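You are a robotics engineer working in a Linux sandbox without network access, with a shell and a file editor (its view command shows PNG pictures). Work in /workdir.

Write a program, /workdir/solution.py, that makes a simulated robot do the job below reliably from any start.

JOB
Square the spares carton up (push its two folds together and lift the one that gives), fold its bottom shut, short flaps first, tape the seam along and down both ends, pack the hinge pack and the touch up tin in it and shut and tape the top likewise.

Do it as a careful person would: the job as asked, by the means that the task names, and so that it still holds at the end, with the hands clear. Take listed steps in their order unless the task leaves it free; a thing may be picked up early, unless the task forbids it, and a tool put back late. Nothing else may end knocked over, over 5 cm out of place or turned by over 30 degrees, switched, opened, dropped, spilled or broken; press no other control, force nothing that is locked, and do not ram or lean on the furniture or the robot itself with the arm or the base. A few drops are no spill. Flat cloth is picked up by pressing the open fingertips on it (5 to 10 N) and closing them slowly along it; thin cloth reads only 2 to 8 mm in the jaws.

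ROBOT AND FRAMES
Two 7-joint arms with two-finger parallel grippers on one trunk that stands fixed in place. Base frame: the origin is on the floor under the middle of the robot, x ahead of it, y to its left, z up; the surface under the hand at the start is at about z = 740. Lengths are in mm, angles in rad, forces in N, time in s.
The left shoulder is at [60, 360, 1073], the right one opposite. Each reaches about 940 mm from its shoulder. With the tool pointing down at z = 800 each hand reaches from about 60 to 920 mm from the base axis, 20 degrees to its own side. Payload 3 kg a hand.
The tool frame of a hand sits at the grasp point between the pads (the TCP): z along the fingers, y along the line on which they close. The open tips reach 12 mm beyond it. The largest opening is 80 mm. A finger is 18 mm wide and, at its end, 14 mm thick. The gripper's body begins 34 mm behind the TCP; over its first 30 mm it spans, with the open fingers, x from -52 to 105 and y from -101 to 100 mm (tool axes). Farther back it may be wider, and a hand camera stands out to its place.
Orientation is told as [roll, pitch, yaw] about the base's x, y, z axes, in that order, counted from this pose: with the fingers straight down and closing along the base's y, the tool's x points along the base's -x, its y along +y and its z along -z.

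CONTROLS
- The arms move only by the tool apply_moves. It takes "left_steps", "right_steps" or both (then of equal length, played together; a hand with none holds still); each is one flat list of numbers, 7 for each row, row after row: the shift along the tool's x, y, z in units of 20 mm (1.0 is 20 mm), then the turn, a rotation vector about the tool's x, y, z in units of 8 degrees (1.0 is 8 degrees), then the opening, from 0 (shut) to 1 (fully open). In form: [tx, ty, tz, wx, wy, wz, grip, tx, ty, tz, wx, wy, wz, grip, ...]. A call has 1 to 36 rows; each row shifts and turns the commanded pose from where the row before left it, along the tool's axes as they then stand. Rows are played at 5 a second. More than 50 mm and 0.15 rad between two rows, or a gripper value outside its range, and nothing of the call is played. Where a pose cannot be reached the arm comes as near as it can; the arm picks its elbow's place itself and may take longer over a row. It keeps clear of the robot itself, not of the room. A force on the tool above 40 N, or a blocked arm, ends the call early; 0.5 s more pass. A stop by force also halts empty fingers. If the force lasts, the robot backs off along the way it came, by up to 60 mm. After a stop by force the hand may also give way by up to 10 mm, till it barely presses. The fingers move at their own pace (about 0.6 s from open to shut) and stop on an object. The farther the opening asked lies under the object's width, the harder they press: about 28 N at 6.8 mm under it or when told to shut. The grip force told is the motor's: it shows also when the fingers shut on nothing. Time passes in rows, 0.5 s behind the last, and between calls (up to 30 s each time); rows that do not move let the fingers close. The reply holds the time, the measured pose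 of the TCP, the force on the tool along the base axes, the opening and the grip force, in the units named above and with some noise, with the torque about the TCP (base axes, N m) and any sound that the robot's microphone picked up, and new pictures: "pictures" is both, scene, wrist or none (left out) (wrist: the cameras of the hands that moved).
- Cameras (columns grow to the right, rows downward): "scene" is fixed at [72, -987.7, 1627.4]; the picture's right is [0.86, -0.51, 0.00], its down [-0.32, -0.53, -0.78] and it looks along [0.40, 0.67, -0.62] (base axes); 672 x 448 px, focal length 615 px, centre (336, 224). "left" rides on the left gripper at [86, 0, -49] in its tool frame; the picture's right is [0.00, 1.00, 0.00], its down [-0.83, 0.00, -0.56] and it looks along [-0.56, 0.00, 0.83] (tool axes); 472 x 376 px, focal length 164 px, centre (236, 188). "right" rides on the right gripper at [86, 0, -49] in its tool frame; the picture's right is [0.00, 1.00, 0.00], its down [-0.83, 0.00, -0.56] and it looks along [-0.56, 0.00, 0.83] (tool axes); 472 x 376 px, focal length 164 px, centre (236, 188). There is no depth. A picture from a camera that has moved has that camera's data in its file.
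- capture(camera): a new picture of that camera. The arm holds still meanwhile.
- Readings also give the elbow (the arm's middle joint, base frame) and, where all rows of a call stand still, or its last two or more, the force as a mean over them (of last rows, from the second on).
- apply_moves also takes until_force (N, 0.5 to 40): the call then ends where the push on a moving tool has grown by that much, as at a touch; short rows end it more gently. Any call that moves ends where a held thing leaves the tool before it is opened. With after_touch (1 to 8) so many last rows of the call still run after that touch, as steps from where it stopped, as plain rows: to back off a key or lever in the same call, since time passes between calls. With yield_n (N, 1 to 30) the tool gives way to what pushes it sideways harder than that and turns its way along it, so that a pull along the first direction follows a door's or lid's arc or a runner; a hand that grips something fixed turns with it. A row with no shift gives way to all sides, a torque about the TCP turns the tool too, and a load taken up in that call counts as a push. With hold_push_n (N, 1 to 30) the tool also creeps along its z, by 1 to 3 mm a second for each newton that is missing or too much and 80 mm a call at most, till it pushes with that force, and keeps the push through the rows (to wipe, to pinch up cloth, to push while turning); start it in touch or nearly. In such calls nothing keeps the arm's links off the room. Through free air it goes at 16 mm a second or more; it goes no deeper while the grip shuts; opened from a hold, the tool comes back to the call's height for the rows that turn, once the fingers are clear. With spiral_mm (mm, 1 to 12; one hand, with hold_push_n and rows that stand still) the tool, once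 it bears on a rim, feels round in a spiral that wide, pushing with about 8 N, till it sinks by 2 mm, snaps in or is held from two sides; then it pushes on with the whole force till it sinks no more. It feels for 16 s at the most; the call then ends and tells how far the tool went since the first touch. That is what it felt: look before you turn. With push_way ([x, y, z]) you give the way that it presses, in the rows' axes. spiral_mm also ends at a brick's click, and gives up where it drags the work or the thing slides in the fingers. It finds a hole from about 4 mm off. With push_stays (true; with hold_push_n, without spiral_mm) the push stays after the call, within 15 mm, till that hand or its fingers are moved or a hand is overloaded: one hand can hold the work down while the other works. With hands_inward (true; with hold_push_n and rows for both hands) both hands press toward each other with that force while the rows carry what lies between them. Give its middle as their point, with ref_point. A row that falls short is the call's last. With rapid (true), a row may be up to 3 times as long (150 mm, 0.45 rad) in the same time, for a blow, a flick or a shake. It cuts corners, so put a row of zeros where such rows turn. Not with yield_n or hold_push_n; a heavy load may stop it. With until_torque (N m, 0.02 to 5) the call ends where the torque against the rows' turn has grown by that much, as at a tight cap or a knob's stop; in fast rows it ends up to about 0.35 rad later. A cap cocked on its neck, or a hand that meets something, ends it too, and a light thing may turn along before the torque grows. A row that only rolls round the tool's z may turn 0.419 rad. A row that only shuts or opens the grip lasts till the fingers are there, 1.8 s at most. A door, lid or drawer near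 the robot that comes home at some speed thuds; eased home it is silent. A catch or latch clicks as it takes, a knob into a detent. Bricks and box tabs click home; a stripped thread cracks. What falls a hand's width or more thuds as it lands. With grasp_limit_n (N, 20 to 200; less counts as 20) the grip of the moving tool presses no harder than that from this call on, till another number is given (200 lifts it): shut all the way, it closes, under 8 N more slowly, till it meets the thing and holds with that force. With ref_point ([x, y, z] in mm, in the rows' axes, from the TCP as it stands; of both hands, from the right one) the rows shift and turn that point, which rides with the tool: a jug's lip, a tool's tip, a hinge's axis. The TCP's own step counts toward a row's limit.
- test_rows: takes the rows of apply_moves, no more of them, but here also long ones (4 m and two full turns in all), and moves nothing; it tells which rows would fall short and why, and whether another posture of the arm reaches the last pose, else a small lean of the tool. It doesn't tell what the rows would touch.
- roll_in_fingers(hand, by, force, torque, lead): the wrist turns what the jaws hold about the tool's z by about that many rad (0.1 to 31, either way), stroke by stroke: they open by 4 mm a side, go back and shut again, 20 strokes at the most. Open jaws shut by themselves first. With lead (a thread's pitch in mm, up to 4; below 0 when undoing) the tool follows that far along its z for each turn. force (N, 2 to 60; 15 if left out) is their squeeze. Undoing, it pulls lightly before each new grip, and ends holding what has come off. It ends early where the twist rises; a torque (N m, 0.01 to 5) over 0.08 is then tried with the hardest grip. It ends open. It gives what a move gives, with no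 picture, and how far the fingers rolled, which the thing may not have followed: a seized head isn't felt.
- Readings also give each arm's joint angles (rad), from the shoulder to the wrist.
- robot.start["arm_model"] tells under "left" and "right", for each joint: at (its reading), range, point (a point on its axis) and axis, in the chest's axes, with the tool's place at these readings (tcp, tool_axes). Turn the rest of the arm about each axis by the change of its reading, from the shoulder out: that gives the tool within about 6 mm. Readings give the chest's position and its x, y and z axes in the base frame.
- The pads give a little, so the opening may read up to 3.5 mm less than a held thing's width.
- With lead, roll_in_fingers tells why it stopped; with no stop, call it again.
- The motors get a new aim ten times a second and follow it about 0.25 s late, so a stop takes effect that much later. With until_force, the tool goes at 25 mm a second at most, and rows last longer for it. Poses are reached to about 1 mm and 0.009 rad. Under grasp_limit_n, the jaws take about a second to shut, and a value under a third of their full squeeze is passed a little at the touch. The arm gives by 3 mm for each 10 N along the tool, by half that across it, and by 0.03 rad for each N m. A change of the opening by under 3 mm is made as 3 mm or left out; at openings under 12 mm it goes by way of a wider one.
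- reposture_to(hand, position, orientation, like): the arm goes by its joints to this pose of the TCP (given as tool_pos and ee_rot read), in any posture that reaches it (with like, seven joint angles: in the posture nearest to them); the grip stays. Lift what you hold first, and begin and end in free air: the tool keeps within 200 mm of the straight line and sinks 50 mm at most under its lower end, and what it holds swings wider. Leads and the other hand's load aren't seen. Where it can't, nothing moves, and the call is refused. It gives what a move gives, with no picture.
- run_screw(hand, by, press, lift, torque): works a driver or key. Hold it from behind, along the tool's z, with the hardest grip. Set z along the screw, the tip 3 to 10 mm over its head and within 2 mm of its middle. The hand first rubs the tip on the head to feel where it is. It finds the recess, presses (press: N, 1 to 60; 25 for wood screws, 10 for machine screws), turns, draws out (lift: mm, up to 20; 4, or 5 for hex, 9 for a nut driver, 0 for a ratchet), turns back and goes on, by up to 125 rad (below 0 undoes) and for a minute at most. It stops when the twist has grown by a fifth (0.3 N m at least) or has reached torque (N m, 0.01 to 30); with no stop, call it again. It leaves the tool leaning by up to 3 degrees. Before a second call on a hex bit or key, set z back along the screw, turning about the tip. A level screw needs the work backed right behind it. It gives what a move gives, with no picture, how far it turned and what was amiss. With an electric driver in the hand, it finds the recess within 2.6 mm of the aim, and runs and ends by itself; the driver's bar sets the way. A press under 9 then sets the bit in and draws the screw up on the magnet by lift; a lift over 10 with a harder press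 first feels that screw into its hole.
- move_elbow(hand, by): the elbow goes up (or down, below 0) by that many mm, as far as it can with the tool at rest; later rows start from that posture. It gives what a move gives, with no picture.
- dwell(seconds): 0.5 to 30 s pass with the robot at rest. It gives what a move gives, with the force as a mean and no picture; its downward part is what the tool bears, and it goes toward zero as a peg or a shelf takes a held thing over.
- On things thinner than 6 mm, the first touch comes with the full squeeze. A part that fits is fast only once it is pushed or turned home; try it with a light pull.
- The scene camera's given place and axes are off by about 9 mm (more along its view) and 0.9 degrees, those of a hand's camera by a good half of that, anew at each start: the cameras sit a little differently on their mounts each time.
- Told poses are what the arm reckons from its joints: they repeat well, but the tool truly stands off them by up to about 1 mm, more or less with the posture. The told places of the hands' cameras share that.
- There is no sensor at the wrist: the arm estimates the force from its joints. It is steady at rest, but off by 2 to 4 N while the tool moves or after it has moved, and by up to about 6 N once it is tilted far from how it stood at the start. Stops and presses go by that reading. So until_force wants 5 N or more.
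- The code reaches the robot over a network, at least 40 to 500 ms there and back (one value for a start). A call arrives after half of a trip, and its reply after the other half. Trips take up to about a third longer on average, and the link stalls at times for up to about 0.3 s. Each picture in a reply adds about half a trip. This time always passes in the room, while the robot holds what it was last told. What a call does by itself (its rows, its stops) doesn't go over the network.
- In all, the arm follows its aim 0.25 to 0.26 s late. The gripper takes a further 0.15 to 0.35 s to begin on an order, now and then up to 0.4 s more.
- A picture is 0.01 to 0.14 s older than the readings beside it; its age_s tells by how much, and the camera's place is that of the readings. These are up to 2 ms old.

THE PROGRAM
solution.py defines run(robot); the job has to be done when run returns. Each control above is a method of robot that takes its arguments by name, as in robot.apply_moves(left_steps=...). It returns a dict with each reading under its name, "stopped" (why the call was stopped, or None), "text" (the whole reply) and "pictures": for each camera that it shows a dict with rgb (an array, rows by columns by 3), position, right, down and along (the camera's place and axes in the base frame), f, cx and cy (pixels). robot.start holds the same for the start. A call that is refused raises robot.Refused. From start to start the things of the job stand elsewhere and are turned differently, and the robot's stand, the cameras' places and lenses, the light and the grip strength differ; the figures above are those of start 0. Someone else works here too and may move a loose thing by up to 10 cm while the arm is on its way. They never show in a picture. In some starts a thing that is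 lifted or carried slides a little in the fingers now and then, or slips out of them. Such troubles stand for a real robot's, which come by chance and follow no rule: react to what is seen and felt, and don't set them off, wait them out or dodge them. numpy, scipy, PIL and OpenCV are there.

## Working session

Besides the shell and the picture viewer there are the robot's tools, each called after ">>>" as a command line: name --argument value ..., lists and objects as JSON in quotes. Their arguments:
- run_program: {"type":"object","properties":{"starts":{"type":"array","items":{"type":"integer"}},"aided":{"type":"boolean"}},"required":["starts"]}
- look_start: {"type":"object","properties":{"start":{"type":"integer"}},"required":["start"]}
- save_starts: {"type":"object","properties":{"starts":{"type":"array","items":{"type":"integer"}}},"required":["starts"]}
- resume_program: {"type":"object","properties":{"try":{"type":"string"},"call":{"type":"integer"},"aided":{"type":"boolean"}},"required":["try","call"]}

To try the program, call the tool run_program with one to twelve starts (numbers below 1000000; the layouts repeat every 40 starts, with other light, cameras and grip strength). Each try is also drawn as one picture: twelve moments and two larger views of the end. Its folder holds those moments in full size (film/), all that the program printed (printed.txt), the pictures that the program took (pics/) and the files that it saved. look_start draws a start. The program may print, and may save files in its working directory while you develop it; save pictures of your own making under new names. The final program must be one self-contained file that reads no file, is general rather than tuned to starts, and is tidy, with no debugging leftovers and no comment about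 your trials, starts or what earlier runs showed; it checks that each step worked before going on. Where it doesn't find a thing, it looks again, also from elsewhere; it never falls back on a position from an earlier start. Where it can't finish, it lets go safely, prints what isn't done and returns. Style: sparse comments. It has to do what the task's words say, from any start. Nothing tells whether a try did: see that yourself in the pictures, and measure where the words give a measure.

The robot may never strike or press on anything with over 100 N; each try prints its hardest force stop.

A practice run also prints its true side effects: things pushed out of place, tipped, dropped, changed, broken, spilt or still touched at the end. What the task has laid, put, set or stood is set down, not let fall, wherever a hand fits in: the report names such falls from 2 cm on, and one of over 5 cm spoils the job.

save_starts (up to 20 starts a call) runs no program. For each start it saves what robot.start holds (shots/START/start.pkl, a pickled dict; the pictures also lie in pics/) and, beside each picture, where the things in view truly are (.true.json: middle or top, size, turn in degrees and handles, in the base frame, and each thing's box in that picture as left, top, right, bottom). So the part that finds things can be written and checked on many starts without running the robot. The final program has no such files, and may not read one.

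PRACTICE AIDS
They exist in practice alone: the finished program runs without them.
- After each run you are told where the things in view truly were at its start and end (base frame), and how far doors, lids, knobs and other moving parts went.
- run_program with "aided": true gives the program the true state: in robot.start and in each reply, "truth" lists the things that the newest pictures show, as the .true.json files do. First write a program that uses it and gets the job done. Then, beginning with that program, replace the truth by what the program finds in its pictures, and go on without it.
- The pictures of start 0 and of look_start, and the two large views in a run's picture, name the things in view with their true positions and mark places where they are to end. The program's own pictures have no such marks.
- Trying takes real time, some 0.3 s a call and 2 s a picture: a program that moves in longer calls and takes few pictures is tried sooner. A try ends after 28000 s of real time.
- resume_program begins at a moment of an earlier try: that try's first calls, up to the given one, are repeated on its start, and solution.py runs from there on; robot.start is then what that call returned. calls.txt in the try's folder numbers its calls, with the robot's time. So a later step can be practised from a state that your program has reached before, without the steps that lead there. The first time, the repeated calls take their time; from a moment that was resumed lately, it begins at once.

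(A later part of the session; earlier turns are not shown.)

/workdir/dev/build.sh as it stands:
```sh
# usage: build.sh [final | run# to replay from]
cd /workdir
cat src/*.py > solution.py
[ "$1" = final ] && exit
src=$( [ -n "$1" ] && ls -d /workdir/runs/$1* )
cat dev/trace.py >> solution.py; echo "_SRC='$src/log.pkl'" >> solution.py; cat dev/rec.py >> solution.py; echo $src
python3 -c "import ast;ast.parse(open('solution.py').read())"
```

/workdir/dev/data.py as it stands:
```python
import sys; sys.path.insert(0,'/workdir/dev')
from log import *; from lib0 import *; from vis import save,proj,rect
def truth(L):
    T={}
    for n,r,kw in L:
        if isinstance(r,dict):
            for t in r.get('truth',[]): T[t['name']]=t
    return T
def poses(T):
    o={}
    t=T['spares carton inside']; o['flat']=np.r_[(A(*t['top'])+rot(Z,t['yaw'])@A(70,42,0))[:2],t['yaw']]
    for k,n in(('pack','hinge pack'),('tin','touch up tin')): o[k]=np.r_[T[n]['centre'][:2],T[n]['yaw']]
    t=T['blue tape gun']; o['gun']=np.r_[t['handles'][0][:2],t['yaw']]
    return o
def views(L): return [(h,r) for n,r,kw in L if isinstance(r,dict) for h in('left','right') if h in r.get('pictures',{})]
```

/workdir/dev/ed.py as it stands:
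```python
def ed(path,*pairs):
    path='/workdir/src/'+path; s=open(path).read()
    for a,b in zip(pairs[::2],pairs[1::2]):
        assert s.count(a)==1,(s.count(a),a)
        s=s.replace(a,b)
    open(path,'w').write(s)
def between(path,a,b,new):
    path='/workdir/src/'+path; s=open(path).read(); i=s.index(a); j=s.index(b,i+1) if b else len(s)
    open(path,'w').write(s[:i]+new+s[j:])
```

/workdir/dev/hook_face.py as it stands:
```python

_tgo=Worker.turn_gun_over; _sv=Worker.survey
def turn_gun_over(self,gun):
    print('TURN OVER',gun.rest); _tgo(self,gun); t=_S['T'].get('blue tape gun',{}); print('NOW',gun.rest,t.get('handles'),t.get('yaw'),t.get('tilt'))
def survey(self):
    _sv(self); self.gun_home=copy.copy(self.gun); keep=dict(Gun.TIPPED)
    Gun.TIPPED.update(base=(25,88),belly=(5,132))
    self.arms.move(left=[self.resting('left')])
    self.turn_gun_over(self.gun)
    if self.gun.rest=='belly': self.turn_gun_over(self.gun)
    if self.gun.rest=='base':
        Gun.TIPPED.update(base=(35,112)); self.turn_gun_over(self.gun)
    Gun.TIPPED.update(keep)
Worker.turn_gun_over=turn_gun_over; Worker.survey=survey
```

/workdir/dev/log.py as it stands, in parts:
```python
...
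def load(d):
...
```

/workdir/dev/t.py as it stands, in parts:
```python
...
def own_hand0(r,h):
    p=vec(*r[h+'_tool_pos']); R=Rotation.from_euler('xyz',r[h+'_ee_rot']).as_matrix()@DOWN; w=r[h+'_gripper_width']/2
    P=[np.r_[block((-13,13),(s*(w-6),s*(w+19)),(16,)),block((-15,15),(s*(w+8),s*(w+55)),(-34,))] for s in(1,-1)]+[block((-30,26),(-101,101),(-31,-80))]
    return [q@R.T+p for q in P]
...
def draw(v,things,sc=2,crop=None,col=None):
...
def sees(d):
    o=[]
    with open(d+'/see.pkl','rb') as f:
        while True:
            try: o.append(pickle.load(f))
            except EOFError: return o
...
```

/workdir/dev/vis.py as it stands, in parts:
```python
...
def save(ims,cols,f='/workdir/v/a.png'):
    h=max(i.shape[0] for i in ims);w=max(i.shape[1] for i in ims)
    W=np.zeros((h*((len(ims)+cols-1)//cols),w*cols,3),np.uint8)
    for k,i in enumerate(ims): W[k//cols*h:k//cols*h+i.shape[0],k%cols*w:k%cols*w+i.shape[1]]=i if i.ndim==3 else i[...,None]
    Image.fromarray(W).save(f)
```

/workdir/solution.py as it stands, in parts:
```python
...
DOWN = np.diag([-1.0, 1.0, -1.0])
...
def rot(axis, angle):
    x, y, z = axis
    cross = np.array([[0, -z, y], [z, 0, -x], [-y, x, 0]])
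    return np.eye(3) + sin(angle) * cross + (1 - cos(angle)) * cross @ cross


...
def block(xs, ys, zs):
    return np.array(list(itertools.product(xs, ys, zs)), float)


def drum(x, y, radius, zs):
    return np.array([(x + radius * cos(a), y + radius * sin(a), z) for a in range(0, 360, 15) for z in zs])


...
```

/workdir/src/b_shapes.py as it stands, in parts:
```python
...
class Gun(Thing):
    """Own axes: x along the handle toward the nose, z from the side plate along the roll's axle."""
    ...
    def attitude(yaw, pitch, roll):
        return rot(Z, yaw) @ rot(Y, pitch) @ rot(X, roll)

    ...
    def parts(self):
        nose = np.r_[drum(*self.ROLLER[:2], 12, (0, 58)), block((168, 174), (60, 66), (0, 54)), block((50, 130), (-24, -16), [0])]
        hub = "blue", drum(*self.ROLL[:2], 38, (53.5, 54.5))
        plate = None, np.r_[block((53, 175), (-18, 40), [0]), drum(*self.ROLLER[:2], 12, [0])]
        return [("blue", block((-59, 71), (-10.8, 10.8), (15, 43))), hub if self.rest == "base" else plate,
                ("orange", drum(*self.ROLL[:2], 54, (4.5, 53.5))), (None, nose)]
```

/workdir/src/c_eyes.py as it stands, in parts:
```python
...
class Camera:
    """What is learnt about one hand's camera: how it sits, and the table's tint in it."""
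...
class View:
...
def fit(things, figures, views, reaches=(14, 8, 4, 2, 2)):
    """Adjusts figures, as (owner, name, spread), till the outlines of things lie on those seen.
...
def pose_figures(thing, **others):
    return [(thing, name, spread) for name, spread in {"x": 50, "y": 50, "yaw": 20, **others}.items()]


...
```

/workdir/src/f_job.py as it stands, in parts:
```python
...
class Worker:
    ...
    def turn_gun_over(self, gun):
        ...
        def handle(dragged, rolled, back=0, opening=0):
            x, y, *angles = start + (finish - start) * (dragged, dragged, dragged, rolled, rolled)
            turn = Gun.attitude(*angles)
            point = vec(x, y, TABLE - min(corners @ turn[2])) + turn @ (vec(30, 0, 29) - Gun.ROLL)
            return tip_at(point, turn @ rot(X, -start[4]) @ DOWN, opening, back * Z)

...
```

```bash
cd /workdir && cut -c1-190 runs/057_start40/out.txt | grep -v look_round | sed -n 36,110p
```

```text
#31 turn_gun_over:889 t119 R[673 -468 862] F[2 -0 -1] lw=2 
#32 turn_gun_over:890 t121 R[644 -519 864] F[2 -0 -1] lw=2 
#33 turn_gun_over:891 t123 R[644 -520 1034] F[2 -0 -1]  
#34 search:762 t128 L[560 265 1060] F[-3 -0 -0] R[559 -336 1061] F[0 -1 1]  
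#35 search:763 t130 R[741 -508 1011] F[1 -0 -2]  
#36 search:763 t134 R[743 -507 1009] F[1 0 -0]  
   SEE tape gun q0.56 [ 632.9 -484.6  -27.3] {} err [-12.1 -26.6  -0.3]
NOW poised [[645.0, -458.0, 873.0]] -27.0 90
#37 see_carton:749 t148 L[661 -110 990] F[-3 -1 0] R[694 -403 985] F[1 -0 -1] lw=2 left hand out of reach, approached as far as the arm can: row 13 (row 13: the arm would meet the other arm;
#38 see_carton:749 t150 L[666 -130 985] F[-3 -1 0] R[694 -403 985] F[0 -0 -1] lw=2 
   SEE spares carton q0.94 [ 701.8 -253.8  253.4] {} 
TURN OVER poised
#39 turn_gun_over:883 t157 R[737 -502 1042] F[-1 -0 -0] lw=2 right hand out of reach, approached as far as the arm can: row 18 (row 18: the arm is stretched; short by 13.0 mm and 0.052 rad)
Could not turn gun over: a pose is out of reach.
#40 retrace:571 t161 L[666 -130 985] F[-1 -1 1] R[694 -403 986] F[0 -1 -1] lw=2 
#41 back_off:581 t164 L[666 -130 1045] F[-3 -1 1] R[693 -403 1046] F[0 0 -1] lw=2 
#42 search:762 t167 L[560 265 1060] F[-2 1 1] R[560 -335 1062] F[1 -1 -1]  
#43 search:763 t168 R[633 -485 1012] F[0 -2 -0] lw=2 
#44 search:763 t172 R[632 -484 1010] F[1 -0 -1] lw=2 
   SEE tape gun q0.44 [ 632.9 -484.6  -27.3] {} err [-12.1 -26.6  -0.3]
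   SEE tape gun q0.61 [ 632.4 -485.6  -26.7] {} err [-12.6 -27.6   0.3]
#50 see_carton:749 t215 L[682 -112 984] F[-2 0 0] R[701 -379 985] F[2 -1 1] lw=2 
   SEE spares carton q0.97 [ 701.5 -254.1  253.3] {} 
TURN OVER poised
#51 turn_gun_over:883 t219 R[736 -502 1042] F[0 0 1] lw=2 right hand out of reach, approached as far as the arm can: row 17 (row 17: the arm is stretched; short by 13.0 mm and 0.052 rad)
Could not turn gun over: a pose is out of reach.
#52 retrace:571 t223 L[681 -113 985] F[-2 0 0] R[701 -378 986] F[1 -1 0] lw=2 
#53 back_off:581 t226 L[681 -112 1044] F[-3 -1 1] R[700 -378 1046] F[1 -0 -0] lw=2 
#54 search:762 t229 L[558 265 1060] F[-2 -2 2] R[559 -335 1061] F[-0 -0 -1]  
#55 search:763 t231 R[632 -486 1010] F[1 -0 -0] lw=2 
#56 search:763 t234 R[633 -485 1011] F[1 -1 -0] lw=2 
   SEE tape gun q0.42 [ 632.4 -485.6  -26.7] {} err [-12.6 -27.6   0.3]
   SEE tape gun q0.60 [ 632.5 -486.3  -26.2] {} err [-12.5 -28.3   0.8]
#62 see_carton:749 t278 L[682 -113 985] F[-2 1 0] R[701 -380 986] F[0 -1 -0] lw=2 
   SEE spares carton q0.97 [ 701.3 -254.1  253.4] {} 
TURN OVER poised
#63 turn_gun_over:883 t283 R[736 -501 1043] F[1 0 0] lw=2 right hand out of reach, approached as far as the arm can: row 17 (row 17: the arm is stretched; short by 13.0 mm and 0.07 rad)
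Could not turn gun over: a pose is out of reach.
#64 retrace:571 t288 L[683 -112 985] F[-4 -1 -0] R[701 -380 986] F[1 -0 -1] lw=2 
#65 back_off:581 t290 L[682 -112 1044] F[-1 -1 2] R[701 -379 1046] F[1 -0 -0] lw=2 
#66 search:762 t293 L[561 265 1060] F[-0 1 2] R[560 -334 1059] F[0 -1 -1]  
#67 search:763 t295 R[632 -486 1010] F[-1 -0 -0] lw=2 
#68 search:763 t298 R[632 -486 1010] F[0 -1 -0] lw=2 
   SEE tape gun q0.45 [ 632.5 -486.3  -26.2] {} err [-12.5 -28.3   0.8]
   SEE tape gun q0.55 [ 631.6 -485.7  -26.1] {} err [-13.4 -27.7   0.9]
#74 see_carton:749 t341 L[679 -113 986] F[-1 0 0] R[700 -381 985] F[-0 -0 -0] lw=2 
   SEE spares carton q0.97 [ 701.5 -254.5  253.3] {} err [ 1.5 -2.5  0.3]
TURN OVER poised
#75 turn_gun_over:883 t346 R[736 -500 1043] F[0 -1 1] lw=2 right hand out of reach, approached as far as the arm can: row 17 (row 17: the arm is stretched; short by 12.0 mm and 0.052 rad)
Could not turn gun over: a pose is out of reach.
#76 retrace:571 t350 L[679 -114 987] F[-3 0 1] R[700 -380 985] F[-0 -0 -0] lw=2 
#77 back_off:581 t352 L[679 -113 1047] F[-2 -0 1] R[700 -380 1045] F[0 -0 -0] lw=2 
#78 search:762 t355 L[559 264 1060] F[-0 -0 1] R[560 -335 1060] F[1 -1 -0]  
#79 search:763 t357 R[632 -485 1009] F[-0 -0 -0]  
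#80 search:763 t360 R[632 -485 1010] F[1 -0 -0] lw=2 
   SEE tape gun q0.43 [ 631.6 -485.7  -26.1] {} err [-13.4 -27.7   0.9]
   SEE tape gun q0.58 [ 631.9 -485.5  -26.4] {} err [-13.1 -27.5   0.6]
#86 see_carton:749 t404 L[678 -113 984] F[-3 -1 1] R[701 -379 986] F[1 -0 -1] lw=2 
   SEE spares carton q0.97 [ 701.7 -254.5  253.3] {} 
#87 back_off:581 t406 L[678 -113 1044] F[-4 -2 0] R[701 -379 1046] F[1 -0 -1] lw=2 
Stopped, as the step 'turn gun over' does not work. Still to do: square the carton, shut and tape the bottom, pack the hinge pack, pack the touch up tin, shut and tape the top, put the tape 
```

```bash
cd /workdir && cat > /tmp/q.py <<'E'
exec(open('/workdir/dev/t.py').read())
d='runs/057_start40'; L=load(d); ims=[]
for s in sees(d):
    if s['after']['name']=='tape gun' and s['n'] in (16,26,36,44):
        V=[]
        for n in (s['n']-1,s['n']):
            r=L[n][1]; c=Camera(); vars(c).update(s['cams'][0]); V.append(View(c,r['pictures']['right'],own_hand0(r,'right')))
        g=Gun(); vars(g).update(s['after'])
        if g.rest=='poised':
          for p in (19,22,25,28,31):
            g=Gun(); vars(g).update(s['after']); g.rests=dict(g.rests,poised=Gun.attitude(0,p,-90))
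            print(s['n'],p,g.z,fit([g],pose_figures(g),V))
        g=Gun(); vars(g).update(s['after'])
        ims+=[draw(v,[g],3,(600,500)) for v in V]
save(ims[2:],3)
E
python3 /tmp/q.py
```

```text
36 19 0 [np.float64(0.43902439024390244)]
36 22 0 [np.float64(0.532608695652174)]
36 25 0 [np.float64(0.5581395348837209)]
36 28 0 [np.float64(0.5340909090909091)]
36 31 0 [np.float64(0.4222222222222222)]
44 19 0 [np.float64(0.2857142857142857)]
44 22 0 [np.float64(0.3548387096774194)]
44 25 0 [np.float64(0.43956043956043955)]
44 28 0 [np.float64(0.40217391304347827)]
44 31 0 [np.float64(0.20212765957446807)]
```

View /workdir/v/a.png

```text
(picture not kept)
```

```bash
cd /workdir && python3 - <<'E'
exec(open('dev/ed.py').read())
ed('b_shapes.py','''        return [("blue", block((-59, 71), (-10.8, 10.8), (15, 43))), hub if self.rest == "base" else plate,
                ("orange", drum(*self.ROLL[:2], 54, (4.5, 53.5))), (None, nose)]''',
'''        handle = block((-59, 71), (-10.8, 10.8), (15, 43))
        uppermost = [hub] if self.rest == "base" else [plate, (None, handle)]
        return [("blue", handle), *uppermost, ("orange", drum(*self.ROLL[:2], 54, (4.5, 53.5))), (None, nose)]''')
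ed('f_job.py','turn @ rot(X, -start[4]) @ DOWN, opening','turn @ rot(X, -start[4]) @ rot(Y, -max(start[3], 0)) @ DOWN, opening')
E
python3 /tmp/q.py; sh dev/build.sh; cat dev/hook_face.py >> solution.py
```

```text
36 19 0 [np.float64(0.4931506849315068)]
36 22 0 [np.float64(0.5380434782608695)]
36 25 0 [np.float64(0.5957446808510638)]
36 28 0 [np.float64(0.5774647887323944)]
36 31 0 [np.float64(0.5362318840579711)]
44 19 0 [np.float64(0.35135135135135137)]
44 22 0 [np.float64(0.4246575342465753)]
44 25 0 [np.float64(0.5211267605633803)]
44 28 0 [np.float64(0.5277777777777778)]
44 31 0 [np.float64(0.2714285714285714)]
```

>>> run_program --starts '[40]' --aided true

```text
start 40: the program ran to its end; ended at 901 s after 351 calls; force stops 0; side effects: none; picture: runs/058_start40/film.png
truly, at the start (base frame, mm): spares carton middle [704.0, -206.0, 742.0], turned -100.0 degrees; hinge pack middle [542.0, 132.0, 760.0], turned 125.0 degrees; spares carton inside top [663.0, -199.0, 813.0], turned -100.0 degrees; touch up tin middle [648.0, 19.0, 769.0], turned -95.0 degrees; circuit breaker middle [635.0, 325.0, 778.0], turned -90.0 degrees; circuit breaker middle [635.0, 375.0, 778.0], turned -90.0 degrees; circuit breaker middle [765.0, 340.0, 778.0], turned -90.0 degrees; thumb screw middle [535.0, 410.0, 758.0], turned -90.0 degrees; fault current switch middle [635.0, 440.0, 778.0], turned -90.0 degrees; circuit breaker middle [765.0, 390.0, 778.0], turned -90.0 degrees; spares carton back bottom flap middle [597.0, -329.0, 751.0], turned to 0.0 degrees (shut 90.0, open 0.0); circuit breaker middle [765.0, 440.0, 778.0], turned -90.0 degrees; spares carton back wall middle [680.0, -344.0, 751.0], turned to 178.0 degrees (shut 90.0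, open 0.0); spares carton front bottom flap middle [622.0, -192.0, 742.0], turned to 0.0 degrees (shut 90.0, open 0.0); spares carton left bottom flap middle [631.0, -163.0, 748.0], turned to 0.0 degrees (shut 90.0, open 0.0); spares carton back top flap middle [762.0, -359.0, 751.0], turned to 0.0 degrees (shut 90.0, open 0.0)
truly, at the end (base frame, mm): spares carton middle [596.0, 50.0, 790.0], turned -1.0 degrees; spares carton back top flap middle [595.0, -58.0, 838.0], turned to 90.3 degrees (shut 90.0, open 0.0); spares carton front top flap middle [596.0, 14.0, 838.0], turned to 90.3 degrees (shut 90.0, open 0.0); spares carton right top flap middle [662.0, -23.0, 834.0], turned to 90.0 degrees (shut 90.0, open 0.0); spares carton left top flap middle [529.0, -21.0, 834.0], turned to 90.0 degrees (shut 90.0, open 0.0); spares carton back wall middle [595.0, -94.0, 790.0], turned to 90.3 degrees (shut 90.0, open 0.0); circuit breaker middle [635.0, 325.0, 778.0], turned -90.0 degrees; circuit breaker middle [635.0, 375.0, 778.0], turned -90.0 degrees; circuit breaker middle [765.0, 340.0, 778.0], turned -90.0 degrees; thumb screw middle [535.0, 410.0, 758.0], turned -90.0 degrees; circuit breaker middle [765.0, 390.0, 778.0], turned -90.0 degrees; fault current switch middle [635.0, 440.0, 778.0], turned -90.0 degrees; spares carton leaflet middle [989.0, -221.0, 873.0], turned -95.0 degrees
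truly, parts that move: spares carton back bottom flap turns from 90 (shut) to 0 (open) degrees: 0 at the start, -0.1 to 90.4 on the way, 90 at the end; spares carton back wall turns from 90 (shut) to 0 (open) degrees: 178 at the start, 79.6 to 178 on the way, 90.3 at the end; spares carton front bottom flap turns from 90 (shut) to 0 (open) degrees: 0 at the start, 0 to 90.3 on the way, 90 at the end; spares carton left bottom flap turns from 90 (shut) to 0 (open) degrees: 0 at the start, -0.2 to 93.8 on the way, 89.7 at the end; spares carton back top flap turns from 90 (shut) to 0 (open) degrees: 0 at the start, -67.5 to 90.3 on the way, 90.3 at the end; spares carton left wall turns from 90 (shut) to 0 (open) degrees: 2 at the start, 2 to 100.4 on the way, 89.7 at the end; spares carton left top flap turns from 90 (shut) to 0 (open) degrees: 0 at the start, -1.3 to 93.5 on the way, 90 at the end; spares carton front top flap turns from 90 (shut) to 0 (open) degrees: 0 at the start, -66.3 to 90.3 on the way, 90.3 at the end
```

```bash
cd /workdir && grep -E 'NOW|Could|Stopped|packed' runs/058_start40/out.txt; sh dev/build.sh final; cp solution.py keep/v058.py; sh dev/build.sh; cat dev/sum.py
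```

```text
NOW rim [[624.0, -468.0, 758.0]] -21.0 90
NOW face [[619.0, -460.0, 761.0]] -22.0 174
NOW rim [[530.0, -506.0, 772.0]] 2.0 90
NOW base [[646.0, -443.0, 769.0]] -56.0 0
The carton is packed, and shut and taped at both ends.

import sys,glob,re,numpy as np,collections
for d in sorted(glob.glob(f'/workdir/runs/{sys.argv[1]}*')):
    try: T=open(d+'/out.txt').read().split('\n')
    except Exception: print(d,'no out'); continue
    Q=collections.defaultdict(list); E=collections.defaultdict(list); notes=[]; last=''; F=(0,''); lays=0
    for l in T:
        if l.startswith('#'):
            last=' '.join(l.split()[:3]); lays+=' lay:' in l
            for m in re.findall(r'F\[(.*?)\]',l):
                F=max(F,(round(np.linalg.norm([float(x) for x in m.split()])),' '.join(l.split()[:2])))
            if 'thud' in l or 'out of reach' in l or ('left the tool' in l and 'fold_long' not in l): notes.append(last+' '+re.sub(r'.*?(heard|stopped|out of reach)',r'\1',l)[:60])
        elif 'SEE' in l:
            m=re.match(r'\s*SEE .*?(\w+) q([\d.]+)',l); Q[m[1]].append(float(m[2]))
            e=re.search(r'err \[(.*)\]',l)
            if e and float(m[2])>=.5: E[m[1]].append(max(abs(float(x)) for x in e[1].split()[:2]))
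        elif l and not l.startswith((' ','Traceback')): notes.append(last.split(' ')[0]+' '+l[:110])
    print(d.split('/')[-1],last,f'lay{lays} F{F}',' '.join(f'{k} q{min(v):.2f} e{max(E[k] or [0]):.1f}' for k,v in Q.items()))
    for n in notes:
        if 'is packed' not in n: print('     ',n)
```

>>> run_program --starts '[1,3,5,6,7,8,9,11,12,13,14,19]' --aided true

```text
start 1: the program ran to its end; ended at 743 s after 290 calls; force stops 0; side effects: none; picture: runs/059_start1/film.png
truly, at the start (base frame, mm): spares carton middle [651.0, -21.0, 742.0], turned -89.0 degrees; hinge pack middle [796.0, 145.0, 760.0], turned 98.0 degrees; spares carton inside top [609.0, -22.0, 813.0], turned -89.0 degrees; touch up tin middle [677.0, 226.0, 769.0], turned -126.0 degrees; spares carton back bottom flap middle [570.0, -163.0, 751.0], turned to 0.0 degrees (shut 90.0, open 0.0); spares carton back wall middle [654.0, -161.0, 751.0], turned to 178.0 degrees (shut 90.0, open 0.0); spares carton right bottom flap middle [574.0, -193.0, 744.0], turned to -0.0 degrees (shut 90.0, open 0.0); spares carton right wall middle [654.0, -191.0, 744.0], turned to 2.0 degrees (shut 90.0, open 0.0); spares carton back top flap middle [737.0, -159.0, 751.0], turned to 0.0 degrees (shut 90.0, open 0.0); spares carton right top flap middle [734.0, -190.0, 744.0], turned to -0.0 degrees (shut 90.0, open 0.0); spares carton front bottom flap middle [567.0, -23.0, 742.0], turned to 0.0 degrees (shut 90.0, open 0.0); spares carton left bottom flap middle [571.0, 7.0, 748.0], turned to 0.0 degrees (shut 90.0, open 0.0); circuit breaker middle [685.0, 475.0, 778.0], turned -90.0 degrees; spares carton left wall middle [650.0, 9.0, 748.0], turned to 2.0 degrees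 (shut 90.0, open 0.0); spares carton front top flap middle [735.0, -20.0, 742.0], turned to 0.0 degrees (shut 90.0, open 0.0); spares carton left top flap middle [730.0, 10.0, 748.0], turned to 0.0 degrees (shut 90.0, open 0.0)
truly, at the end (base frame, mm): spares carton middle [594.0, 45.0, 790.0], turned 0.0 degrees; spares carton back top flap middle [595.0, -63.0, 838.0], turned to 90.3 degrees (shut 90.0, open 0.0); spares carton front top flap middle [595.0, 9.0, 838.0], turned to 90.3 degrees (shut 90.0, open 0.0); spares carton left top flap middle [529.0, -27.0, 834.0], turned to 90.0 degrees (shut 90.0, open 0.0); spares carton right top flap middle [661.0, -27.0, 834.0], turned to 90.0 degrees (shut 90.0, open 0.0); spares carton back wall middle [595.0, -99.0, 790.0], turned to 90.2 degrees (shut 90.0, open 0.0); spares carton left wall middle [493.0, -28.0, 790.0], turned to 89.8 degrees (shut 90.0, open 0.0); blue tape gun middle [787.0, -417.0, 769.0], turned 10.0 degrees; spares carton leaflet middle [982.0, -100.0, 873.0], turned -87.0 degrees
truly, parts that move: spares carton back bottom flap turns from 90 (shut) to 0 (open) degrees: 0 at the start, 0 to 90.3 on the way, 90 at the end; spares carton back wall turns from 90 (shut) to 0 (open) degrees: 178 at the start, 76.1 to 178 on the way, 90.2 at the end; spares carton right bottom flap turns from 90 (shut) to 0 (open) degrees: -0 at the start, -0 to 93.3 on the way, 89.7 at the end; spares carton right wall turns from 90 (shut) to 0 (open) degrees: 2 at the start, 2 to 103.9 on the way, 89.8 at the end; spares carton back top flap turns from 90 (shut) to 0 (open) degrees: 0 at the start, -66.4 to 90.3 on the way, 90.3 at the end; spares carton right top flap turns from 90 (shut) to 0 (open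) degrees: -0 at the start, -0 to 93.4 on the way, 90 at the end; spares carton front bottom flap turns from 90 (shut) to 0 (open) degrees: 0 at the start, 0 to 90.3 on the way, 90 at the end; spares carton left bottom flap turns from 90 (shut) to 0 (open) degrees: 0 at the start, 0 to 93.7 on the way, 89.7 at the end

start 3: the program ran to its end; ended at 642 s after 271 calls; force stops 0; side effects: none; picture: runs/059_start3/film.png
truly, at the start (base frame, mm): hinge pack middle [571.0, 284.0, 760.0], turned 95.0 degrees; spares carton inside top [674.0, -40.0, 813.0], turned -125.0 degrees; touch up tin middle [755.0, 282.0, 769.0], turned 49.0 degrees; spares carton back wall middle [627.0, -178.0, 751.0], turned to 178.0 degrees (shut 90.0, open 0.0); spares carton back bottom flap middle [559.0, -130.0, 751.0], turned to 0.0 degrees (shut 90.0, open 0.0); spares carton right bottom flap middle [544.0, -157.0, 744.0], turned to -0.0 degrees (shut 90.0, open 0.0); spares carton back top flap middle [695.0, -227.0, 751.0], turned to 0.0 degrees (shut 90.0, open 0.0); circuit breaker middle [635.0, 475.0, 778.0], turned -90.0 degrees; circuit breaker middle [635.0, 525.0, 778.0], turned -90.0 degrees; spares carton front bottom flap middle [640.0, -16.0, 742.0], turned to 0.0 degrees (shut 90.0, open 0.0); thumb screw middle [535.0, 560.0, 758.0], turned -90.0 degrees; blue tape gun middle [739.0, -382.0, 769.0], turned 1.0 degrees; spares carton left wall middle [726.0, -40.0, 748.0], turned to 2.0 degrees (shut 90.0, open 0.0); spares carton left bottom flap middle [661.0, 6.0, 748.0], turned to 0.0 degrees (shut 90.0, open 0.0); spares carton front top flap middle [776.0, -113.0, 742.0], turned to 0.0 degrees (shut 90.0, open 0.0); spares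 carton left top flap middle [791.0, -86.0, 748.0], turned to 0.0 degrees (shut 90.0, open 0.0)
truly, at the end (base frame, mm): spares carton middle [593.0, 44.0, 790.0], turned 1.0 degrees; spares carton back top flap middle [596.0, -64.0, 838.0], turned to 90.3 degrees (shut 90.0, open 0.0); spares carton front top flap middle [594.0, 8.0, 838.0], turned to 90.3 degrees (shut 90.0, open 0.0); spares carton left top flap middle [529.0, -30.0, 834.0], turned to 90.0 degrees (shut 90.0, open 0.0); spares carton right top flap middle [661.0, -26.0, 834.0], turned to 90.0 degrees (shut 90.0, open 0.0); spares carton back wall middle [597.0, -100.0, 790.0], turned to 90.2 degrees (shut 90.0, open 0.0); spares carton left wall middle [493.0, -31.0, 790.0], turned to 89.8 degrees (shut 90.0, open 0.0); spares carton right wall middle [697.0, -26.0, 790.0], turned to 89.8 degrees (shut 90.0, open 0.0); blue tape gun middle [743.0, -383.0, 769.0], turned 0.0 degrees
truly, parts that move: spares carton back wall turns from 90 (shut) to 0 (open) degrees: 178 at the start, 76.2 to 178 on the way, 90.2 at the end; spares carton back bottom flap turns from 90 (shut) to 0 (open) degrees: 0 at the start, -0.2 to 90.3 on the way, 90 at the end; spares carton right bottom flap turns from 90 (shut) to 0 (open) degrees: -0 at the start, -0 to 93.6 on the way, 89.7 at the end; spares carton back top flap turns from 90 (shut) to 0 (open) degrees: 0 at the start, -67.2 to 90.3 on the way, 90.3 at the end; spares carton front bottom flap turns from 90 (shut) to 0 (open) degrees: 0 at the start, 0 to 90.3 on the way, 90 at the end; spares carton left wall turns from 90 (shut) to 0 (open) degrees: 2 at the start, 2 to 103.8 on the way, 89.8 at the end; spares carton left bottom flap turns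 from 90 (shut) to 0 (open) degrees: 0 at the start, 0 to 93.8 on the way, 89.7 at the end; spares carton front top flap turns from 90 (shut) to 0 (open) degrees: 0 at the start, -67.2 to 90.3 on the way, 90.3 at the end

start 5: the program ran to its end; ended at 754 s after 285 calls; force stops 0; side effects: none; picture: runs/059_start5/film.png
truly, at the start (base frame, mm): hinge pack middle [585.0, 74.0, 760.0], turned 128.0 degrees; spares carton inside top [623.0, -140.0, 813.0], turned -123.0 degrees; touch up tin middle [775.0, 103.0, 769.0], turned 118.0 degrees; spares carton back bottom flap middle [512.0, -235.0, 751.0], turned to 0.0 degrees (shut 90.0, open 0.0); circuit breaker middle [635.0, 325.0, 778.0], turned -90.0 degrees; spares carton right bottom flap middle [499.0, -263.0, 744.0], turned to -0.0 degrees (shut 90.0, open 0.0); spares carton back wall middle [583.0, -280.0, 751.0], turned to 178.0 degrees (shut 90.0, open 0.0); spares carton right wall middle [567.0, -306.0, 744.0], turned to 2.0 degrees (shut 90.0, open 0.0); circuit breaker middle [635.0, 375.0, 778.0], turned -90.0 degrees; spares carton back top flap middle [654.0, -325.0, 751.0], turned to 0.0 degrees (shut 90.0, open 0.0); spares carton right top flap middle [634.0, -349.0, 744.0], turned to -0.0 degrees (shut 90.0, open 0.0); thumb screw middle [535.0, 410.0, 758.0], turned -90.0 degrees; spares carton front bottom flap middle [588.0, -117.0, 742.0], turned to 0.0 degrees (shut 90.0, open 0.0); circuit breaker middle [765.0, 340.0, 778.0], turned -90.0 degrees; fault current switch middle [635.0, 440.0, 778.0], turned -90.0 degrees; spares carton left bottom flap middle [607.0, -94.0, 748.0], turned to 0.0 degrees (shut 90.0, open 0.0)
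truly, at the end (base frame, mm): spares carton middle [595.0, 46.0, 790.0], turned 0.0 degrees; spares carton back top flap middle [596.0, -62.0, 838.0], turned to 90.3 degrees (shut 90.0, open 0.0); spares carton front top flap middle [595.0, 10.0, 838.0], turned to 90.3 degrees (shut 90.0, open 0.0); spares carton left top flap middle [529.0, -26.0, 834.0], turned to 90.0 degrees (shut 90.0, open 0.0); spares carton right top flap middle [662.0, -25.0, 834.0], turned to 90.0 degrees (shut 90.0, open 0.0); spares carton back wall middle [596.0, -98.0, 790.0], turned to 90.3 degrees (shut 90.0, open 0.0); spares carton left wall middle [494.0, -27.0, 790.0], turned to 89.7 degrees (shut 90.0, open 0.0); spares carton right wall middle [697.0, -25.0, 790.0], turned to 89.7 degrees (shut 90.0, open 0.0); circuit breaker middle [635.0, 325.0, 778.0], turned -90.0 degrees; circuit breaker middle [635.0, 375.0, 778.0], turned -90.0 degrees; circuit breaker middle [765.0, 340.0, 778.0], turned -90.0 degrees; thumb screw middle [535.0, 410.0, 758.0], turned -90.0 degrees; blue tape gun middle [693.0, -461.0, 769.0], turned -3.0 degrees; circuit breaker middle [765.0, 390.0, 778.0], turned -90.0 degrees; fault current switch middle [635.0, 440.0, 778.0], turned -90.0 degrees; spares carton leaflet middle [986.0, -224.0, 873.0], turned -86.0 degrees
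truly, parts that move: spares carton back bottom flap turns from 90 (shut) to 0 (open) degrees: 0 at the start, 0 to 90.3 on the way, 90 at the end; spares carton right bottom flap turns from 90 (shut) to 0 (open) degrees: -0 at the start, -0 to 93 on the way, 89.7 at the end; spares carton back wall turns from 90 (shut) to 0 (open) degrees: 178 at the start, 76.3 to 178 on the way, 90.3 at the end; spares carton right wall turns from 90 (shut) to 0 (open) degrees: 2 at the start, 2 to 103.7 on the way, 89.7 at the end; spares carton back top flap turns from 90 (shut) to 0 (open) degrees: 0 at the start, -66.5 to 90.3 on the way, 90.3 at the end; spares carton right top flap turns from 90 (shut) to 0 (open) degrees: -0 at the start, -0.1 to 93.1 on the way, 90 at the end; spares carton front bottom flap turns from 90 (shut) to 0 (open) degrees: 0 at the start, 0 to 90.2 on the way, 90 at the end; spares carton left bottom flap turns from 90 (shut) to 0 (open) degrees: 0 at the start, 0 to 93.2 on the way, 89.7 at the end

start 6: the program ran to its end; ended at 656 s after 272 calls; force stops 0; side effects: none; picture: runs/059_start6/film.png
truly, at the start (base frame, mm): spares carton middle [673.0, 45.0, 742.0], turned -95.0 degrees; hinge pack middle [704.0, 212.0, 760.0], turned -70.0 degrees; spares carton inside top [631.0, 48.0, 813.0], turned -95.0 degrees; touch up tin middle [844.0, 286.0, 769.0], turned -85.0 degrees; spares carton back bottom flap middle [578.0, -88.0, 751.0], turned to 0.0 degrees (shut 90.0, open 0.0); spares carton back wall middle [661.0, -95.0, 751.0], turned to 178.0 degrees (shut 90.0, open 0.0); spares carton back top flap middle [745.0, -102.0, 751.0], turned to 0.0 degrees (shut 90.0, open 0.0); circuit breaker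 middle [685.0, 525.0, 778.0], turned -90.0 degrees; blue tape gun middle [711.0, -331.0, 769.0], turned -5.0 degrees; circuit breaker middle [685.0, 575.0, 778.0], turned -90.0 degrees; spares carton front bottom flap middle [589.0, 52.0, 742.0], turned to 0.0 degrees (shut 90.0, open 0.0); thumb screw middle [585.0, 610.0, 758.0], turned -90.0 degrees; spares carton left bottom flap middle [596.0, 81.0, 748.0], turned to 0.0 degrees (shut 90.0, open 0.0); spares carton left wall middle [675.0, 75.0, 748.0], turned to 2.0 degrees (shut 90.0, open 0.0); spares carton front top flap middle [756.0, 38.0, 742.0], turned to 0.0 degrees (shut 90.0, open 0.0); circuit breaker middle [815.0, 540.0, 778.0], turned -90.0 degrees
truly, at the end (base frame, mm): spares carton middle [596.0, 57.0, 790.0], turned 0.0 degrees; spares carton back top flap middle [596.0, -51.0, 838.0], turned to 90.3 degrees (shut 90.0, open 0.0); spares carton front top flap middle [596.0, 21.0, 838.0], turned to 90.3 degrees (shut 90.0, open 0.0); spares carton left top flap middle [530.0, -15.0, 834.0], turned to 90.0 degrees (shut 90.0, open 0.0); spares carton right top flap middle [662.0, -15.0, 834.0], turned to 90.0 degrees (shut 90.0, open 0.0); spares carton back wall middle [596.0, -87.0, 790.0], turned to 90.2 degrees (shut 90.0, open 0.0); blue tape gun middle [717.0, -332.0, 769.0], turned -5.0 degrees
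truly, parts that move: spares carton back bottom flap turns from 90 (shut) to 0 (open) degrees: 0 at the start, 0 to 90.3 on the way, 90 at the end; spares carton back wall turns from 90 (shut) to 0 (open) degrees: 178 at the start, 79.3 to 178 on the way, 90.2 at the end; spares carton back top flap turns from 90 (shut) to 0 (open) degrees: 0 at the start, -66.5 to 90.3 on the way, 90.3 at the end; spares carton front bottom flap turns from 90 (shut) to 0 (open) degrees: 0 at the start, 0 to 90.3 on the way, 90 at the end; spares carton left bottom flap turns from 90 (shut) to 0 (open) degrees: 0 at the start, 0 to 94.2 on the way, 89.7 at the end; spares carton left wall turns from 90 (shut) to 0 (open) degrees: 2 at the start, 2 to 100.7 on the way, 89.8 at the end; spares carton front top flap turns from 90 (shut) to 0 (open) degrees: 0 at the start, -65.6 to 90.3 on the way, 90.3 at the end; spares carton left top flap turns from 90 (shut) to 0 (open) degrees: 0 at the start, -0.6 to 93.9 on the way, 90 at the end

start 7: the program ran to its end; ended at 723 s after 290 calls; force stops 0; side effects: none; picture: runs/059_start7/film.png
truly, at the start (base frame, mm): spares carton middle [632.0, -120.0, 742.0], turned -39.0 degrees; hinge pack middle [697.0, 140.0, 760.0], turned -84.0 degrees; spares carton inside top [605.0, -153.0, 813.0], turned -39.0 degrees; touch up tin middle [524.0, 161.0, 769.0], turned 96.0 degrees; spares carton left bottom flap middle [558.0, -163.0, 748.0], turned to 0.0 degrees (shut 90.0, open 0.0); spares carton front bottom flap middle [579.0, -185.0, 742.0], turned to 0.0 degrees (shut 90.0, open 0.0); circuit breaker middle [635.0, 325.0, 778.0], turned -90.0 degrees; circuit breaker middle [635.0, 375.0, 778.0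], turned -90.0 degrees; spares carton back bottom flap middle [687.0, -274.0, 751.0], turned to 0.0 degrees (shut 90.0, open 0.0); thumb screw middle [535.0, 410.0, 758.0], turned -90.0 degrees; spares carton left wall middle [609.0, -101.0, 748.0], turned to 2.0 degrees (shut 90.0, open 0.0); fault current switch middle [635.0, 440.0, 778.0], turned -90.0 degrees; circuit breaker middle [765.0, 340.0, 778.0], turned -90.0 degrees; spares carton back wall middle [740.0, -209.0, 751.0], turned to 178.0 degrees (shut 90.0, open 0.0); circuit breaker middle [765.0, 390.0, 778.0], turned -90.0 degrees; blue tape gun middle [708.0, -473.0, 769.0], turned 36.0 degrees
truly, at the end (base frame, mm): spares carton middle [595.0, 45.0, 790.0], turned 0.0 degrees; spares carton back top flap middle [596.0, -63.0, 838.0], turned to 90.3 degrees (shut 90.0, open 0.0); spares carton front top flap middle [595.0, 10.0, 838.0], turned to 90.3 degrees (shut 90.0, open 0.0); spares carton left top flap middle [529.0, -27.0, 834.0], turned to 90.0 degrees (shut 90.0, open 0.0); spares carton right top flap middle [661.0, -26.0, 834.0], turned to 90.0 degrees (shut 90.0, open 0.0); spares carton back wall middle [596.0, -98.0, 790.0], turned to 90.2 degrees (shut 90.0, open 0.0); spares carton left wall middle [493.0, -27.0, 790.0], turned to 89.8 degrees (shut 90.0, open 0.0); spares carton right wall middle [697.0, -26.0, 790.0], turned to 89.8 degrees (shut 90.0, open 0.0); circuit breaker middle [635.0, 325.0, 778.0], turned -90.0 degrees; circuit breaker middle [635.0, 375.0, 778.0], turned -90.0 degrees; circuit breaker middle [765.0, 340.0, 778.0], turned -90.0 degrees; thumb screw middle [535.0, 410.0, 758.0], turned -90.0 degrees; circuit breaker middle [765.0, 390.0, 778.0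], turned -90.0 degrees; blue tape gun middle [711.0, -471.0, 769.0], turned 36.0 degrees; fault current switch middle [635.0, 440.0, 778.0], turned -90.0 degrees
truly, parts that move: spares carton left bottom flap turns from 90 (shut) to 0 (open) degrees: 0 at the start, 0 to 93.7 on the way, 89.7 at the end; spares carton front bottom flap turns from 90 (shut) to 0 (open) degrees: 0 at the start, 0 to 90.3 on the way, 90 at the end; spares carton back bottom flap turns from 90 (shut) to 0 (open) degrees: 0 at the start, 0 to 90.3 on the way, 90 at the end; spares carton left wall turns from 90 (shut) to 0 (open) degrees: 2 at the start, 2 to 100.2 on the way, 89.8 at the end; spares carton back wall turns from 90 (shut) to 0 (open) degrees: 178 at the start, 79.8 to 178 on the way, 90.2 at the end; spares carton left top flap turns from 90 (shut) to 0 (open) degrees: 0 at the start, -0.6 to 93.1 on the way, 90 at the end; spares carton front top flap turns from 90 (shut) to 0 (open) degrees: 0 at the start, -67.5 to 90.3 on the way, 90.3 at the end; spares carton back top flap turns from 90 (shut) to 0 (open) degrees: 0 at the start, -65.8 to 90.3 on the way, 90.3 at the end

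start 8: the program ran to its end; ended at 699 s after 287 calls; force stops 0; side effects: none; picture: runs/059_start8/film.png
truly, at the start (base frame, mm): spares carton middle [594.0, -54.0, 742.0], turned -76.0 degrees; hinge pack middle [612.0, 112.0, 760.0], turned 103.0 degrees; spares carton inside top [554.0, -65.0, 813.0], turned -76.0 degrees; touch up tin middle [763.0, 53.0, 769.0], turned 48.0 degrees; spares carton back bottom flap middle [548.0, -211.0, 751.0], turned to 0.0 degrees (shut 90.0, open 0.0); circuit breaker middle [635.0, 375.0, 778.0], turned -90.0 degrees; spares carton back wall middle [629.0, -190.0, 751.0], turned to 178.0 degrees (shut 90.0, open 0.0); spares carton front bottom flap middle [513.0, -75.0, 742.0], turned to 0.0 degrees (shut 90.0, open 0.0); circuit breaker middle [635.0, 425.0, 778.0], turned -90.0 degrees; spares carton left bottom flap middle [509.0, -45.0, 748.0], turned to 0.0 degrees (shut 90.0, open 0.0); circuit breaker middle [765.0, 390.0, 778.0], turned -90.0 degrees; spares carton back top flap middle [710.0, -169.0, 751.0], turned to 0.0 degrees (shut 90.0, open 0.0); spares carton left wall middle [587.0, -25.0, 748.0], turned to 2.0 degrees (shut 90.0, open 0.0); blue tape gun middle [655.0, -437.0, 769.0], turned 9.0 degrees; circuit breaker middle [765.0, 440.0, 778.0], turned -90.0 degrees; spares carton left top flap middle [664.0, -5.0, 748.0], turned to 0.0 degrees (shut 90.0, open 0.0)
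truly, at the end (base frame, mm): spares carton middle [596.0, 51.0, 790.0], turned -2.0 degrees; spares carton back top flap middle [594.0, -57.0, 838.0], turned to 90.3 degrees (shut 90.0, open 0.0); spares carton front top flap middle [595.0, 15.0, 838.0], turned to 90.3 degrees (shut 90.0, open 0.0); spares carton right top flap middle [661.0, -22.0, 834.0], turned to 90.0 degrees (shut 90.0, open 0.0); spares carton left top flap middle [528.0, -19.0, 834.0], turned to 90.0 degrees (shut 90.0, open 0.0); spares carton back wall middle [593.0, -93.0, 790.0], turned to 90.2 degrees (shut 90.0, open 0.0); spares carton right wall middle [696.0, -24.0, 790.0], turned to 89.8 degrees (shut 90.0, open 0.0); spares carton left wall middle [493.0, -18.0, 790.0], turned to 89.8 degrees (shut 90.0, open 0.0); circuit breaker middle [635.0, 375.0, 778.0], turned -90.0 degrees; blue tape gun middle [659.0, -434.0, 769.0], turned 9.0 degrees; circuit breaker middle [635.0, 425.0, 778.0], turned -90.0 degrees; spares carton leaflet middle [969.0, -148.0, 873.0], turned -90.0 degrees; circuit breaker middle [765.0, 390.0, 778.0], turned -90.0 degrees; thumb screw middle [535.0, 460.0, 758.0], turned -90.0 degrees
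truly, parts that move: spares carton back bottom flap turns from 90 (shut) to 0 (open) degrees: 0 at the start, 0 to 90.3 on the way, 90 at the end; spares carton back wall turns from 90 (shut) to 0 (open) degrees: 178 at the start, 76.5 to 178 on the way, 90.2 at the end; spares carton front bottom flap turns from 90 (shut) to 0 (open) degrees: 0 at the start, 0 to 90.3 on the way, 90 at the end; spares carton left bottom flap turns from 90 (shut) to 0 (open) degrees: 0 at the start, 0 to 92.9 on the way, 89.7 at the end; spares carton back top flap turns from 90 (shut) to 0 (open) degrees: 0 at the start, -67 to 90.3 on the way, 90.3 at the end; spares carton left wall turns from 90 (shut) to 0 (open) degrees: 2 at the start, 2 to 103.5 on the way, 89.8 at the end; spares carton left top flap turns from 90 (shut) to 0 (open) degrees: 0 at the start, -0.6 to 93.3 on the way, 90 at the end; spares carton front top flap turns from 90 (shut) to 0 (open) degrees: 0 at the start, -66.7 to 90.3 on the way, 90.3 at the end

start 9: the program ran to its end; ended at 774 s after 285 calls; force stops 0; side effects: none; picture: runs/059_start9/film.png
truly, at the start (base frame, mm): hinge pack middle [678.0, 72.0, 760.0], turned 81.0 degrees; spares carton inside top [673.0, -100.0, 813.0], turned -80.0 degrees; touch up tin middle [588.0, 174.0, 769.0], turned 8.0 degrees; spares carton back bottom flap middle [655.0, -245.0, 751.0], turned to 0.0 degrees (shut 90.0, open 0.0); blue tape gun middle [748.0, -417.0, 769.0], turned 24.0 degrees; spares carton back wall middle [738.0, -231.0, 751.0], turned to 178.0 degrees (shut 90.0, open 0.0); circuit breaker middle [685.0, 375.0, 778.0], turned -90.0 degrees; spares carton front bottom flap middle [631.0, -107.0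, 742.0], turned to 0.0 degrees (shut 90.0, open 0.0); spares carton back top flap middle [820.0, -217.0, 751.0], turned to 0.0 degrees (shut 90.0, open 0.0); spares carton left bottom flap middle [630.0, -77.0, 748.0], turned to 0.0 degrees (shut 90.0, open 0.0); thumb screw middle [585.0, 460.0, 758.0], turned -90.0 degrees; circuit breaker middle [685.0, 425.0, 778.0], turned -90.0 degrees; spares carton left wall middle [709.0, -63.0, 748.0], turned to 2.0 degrees (shut 90.0, open 0.0)
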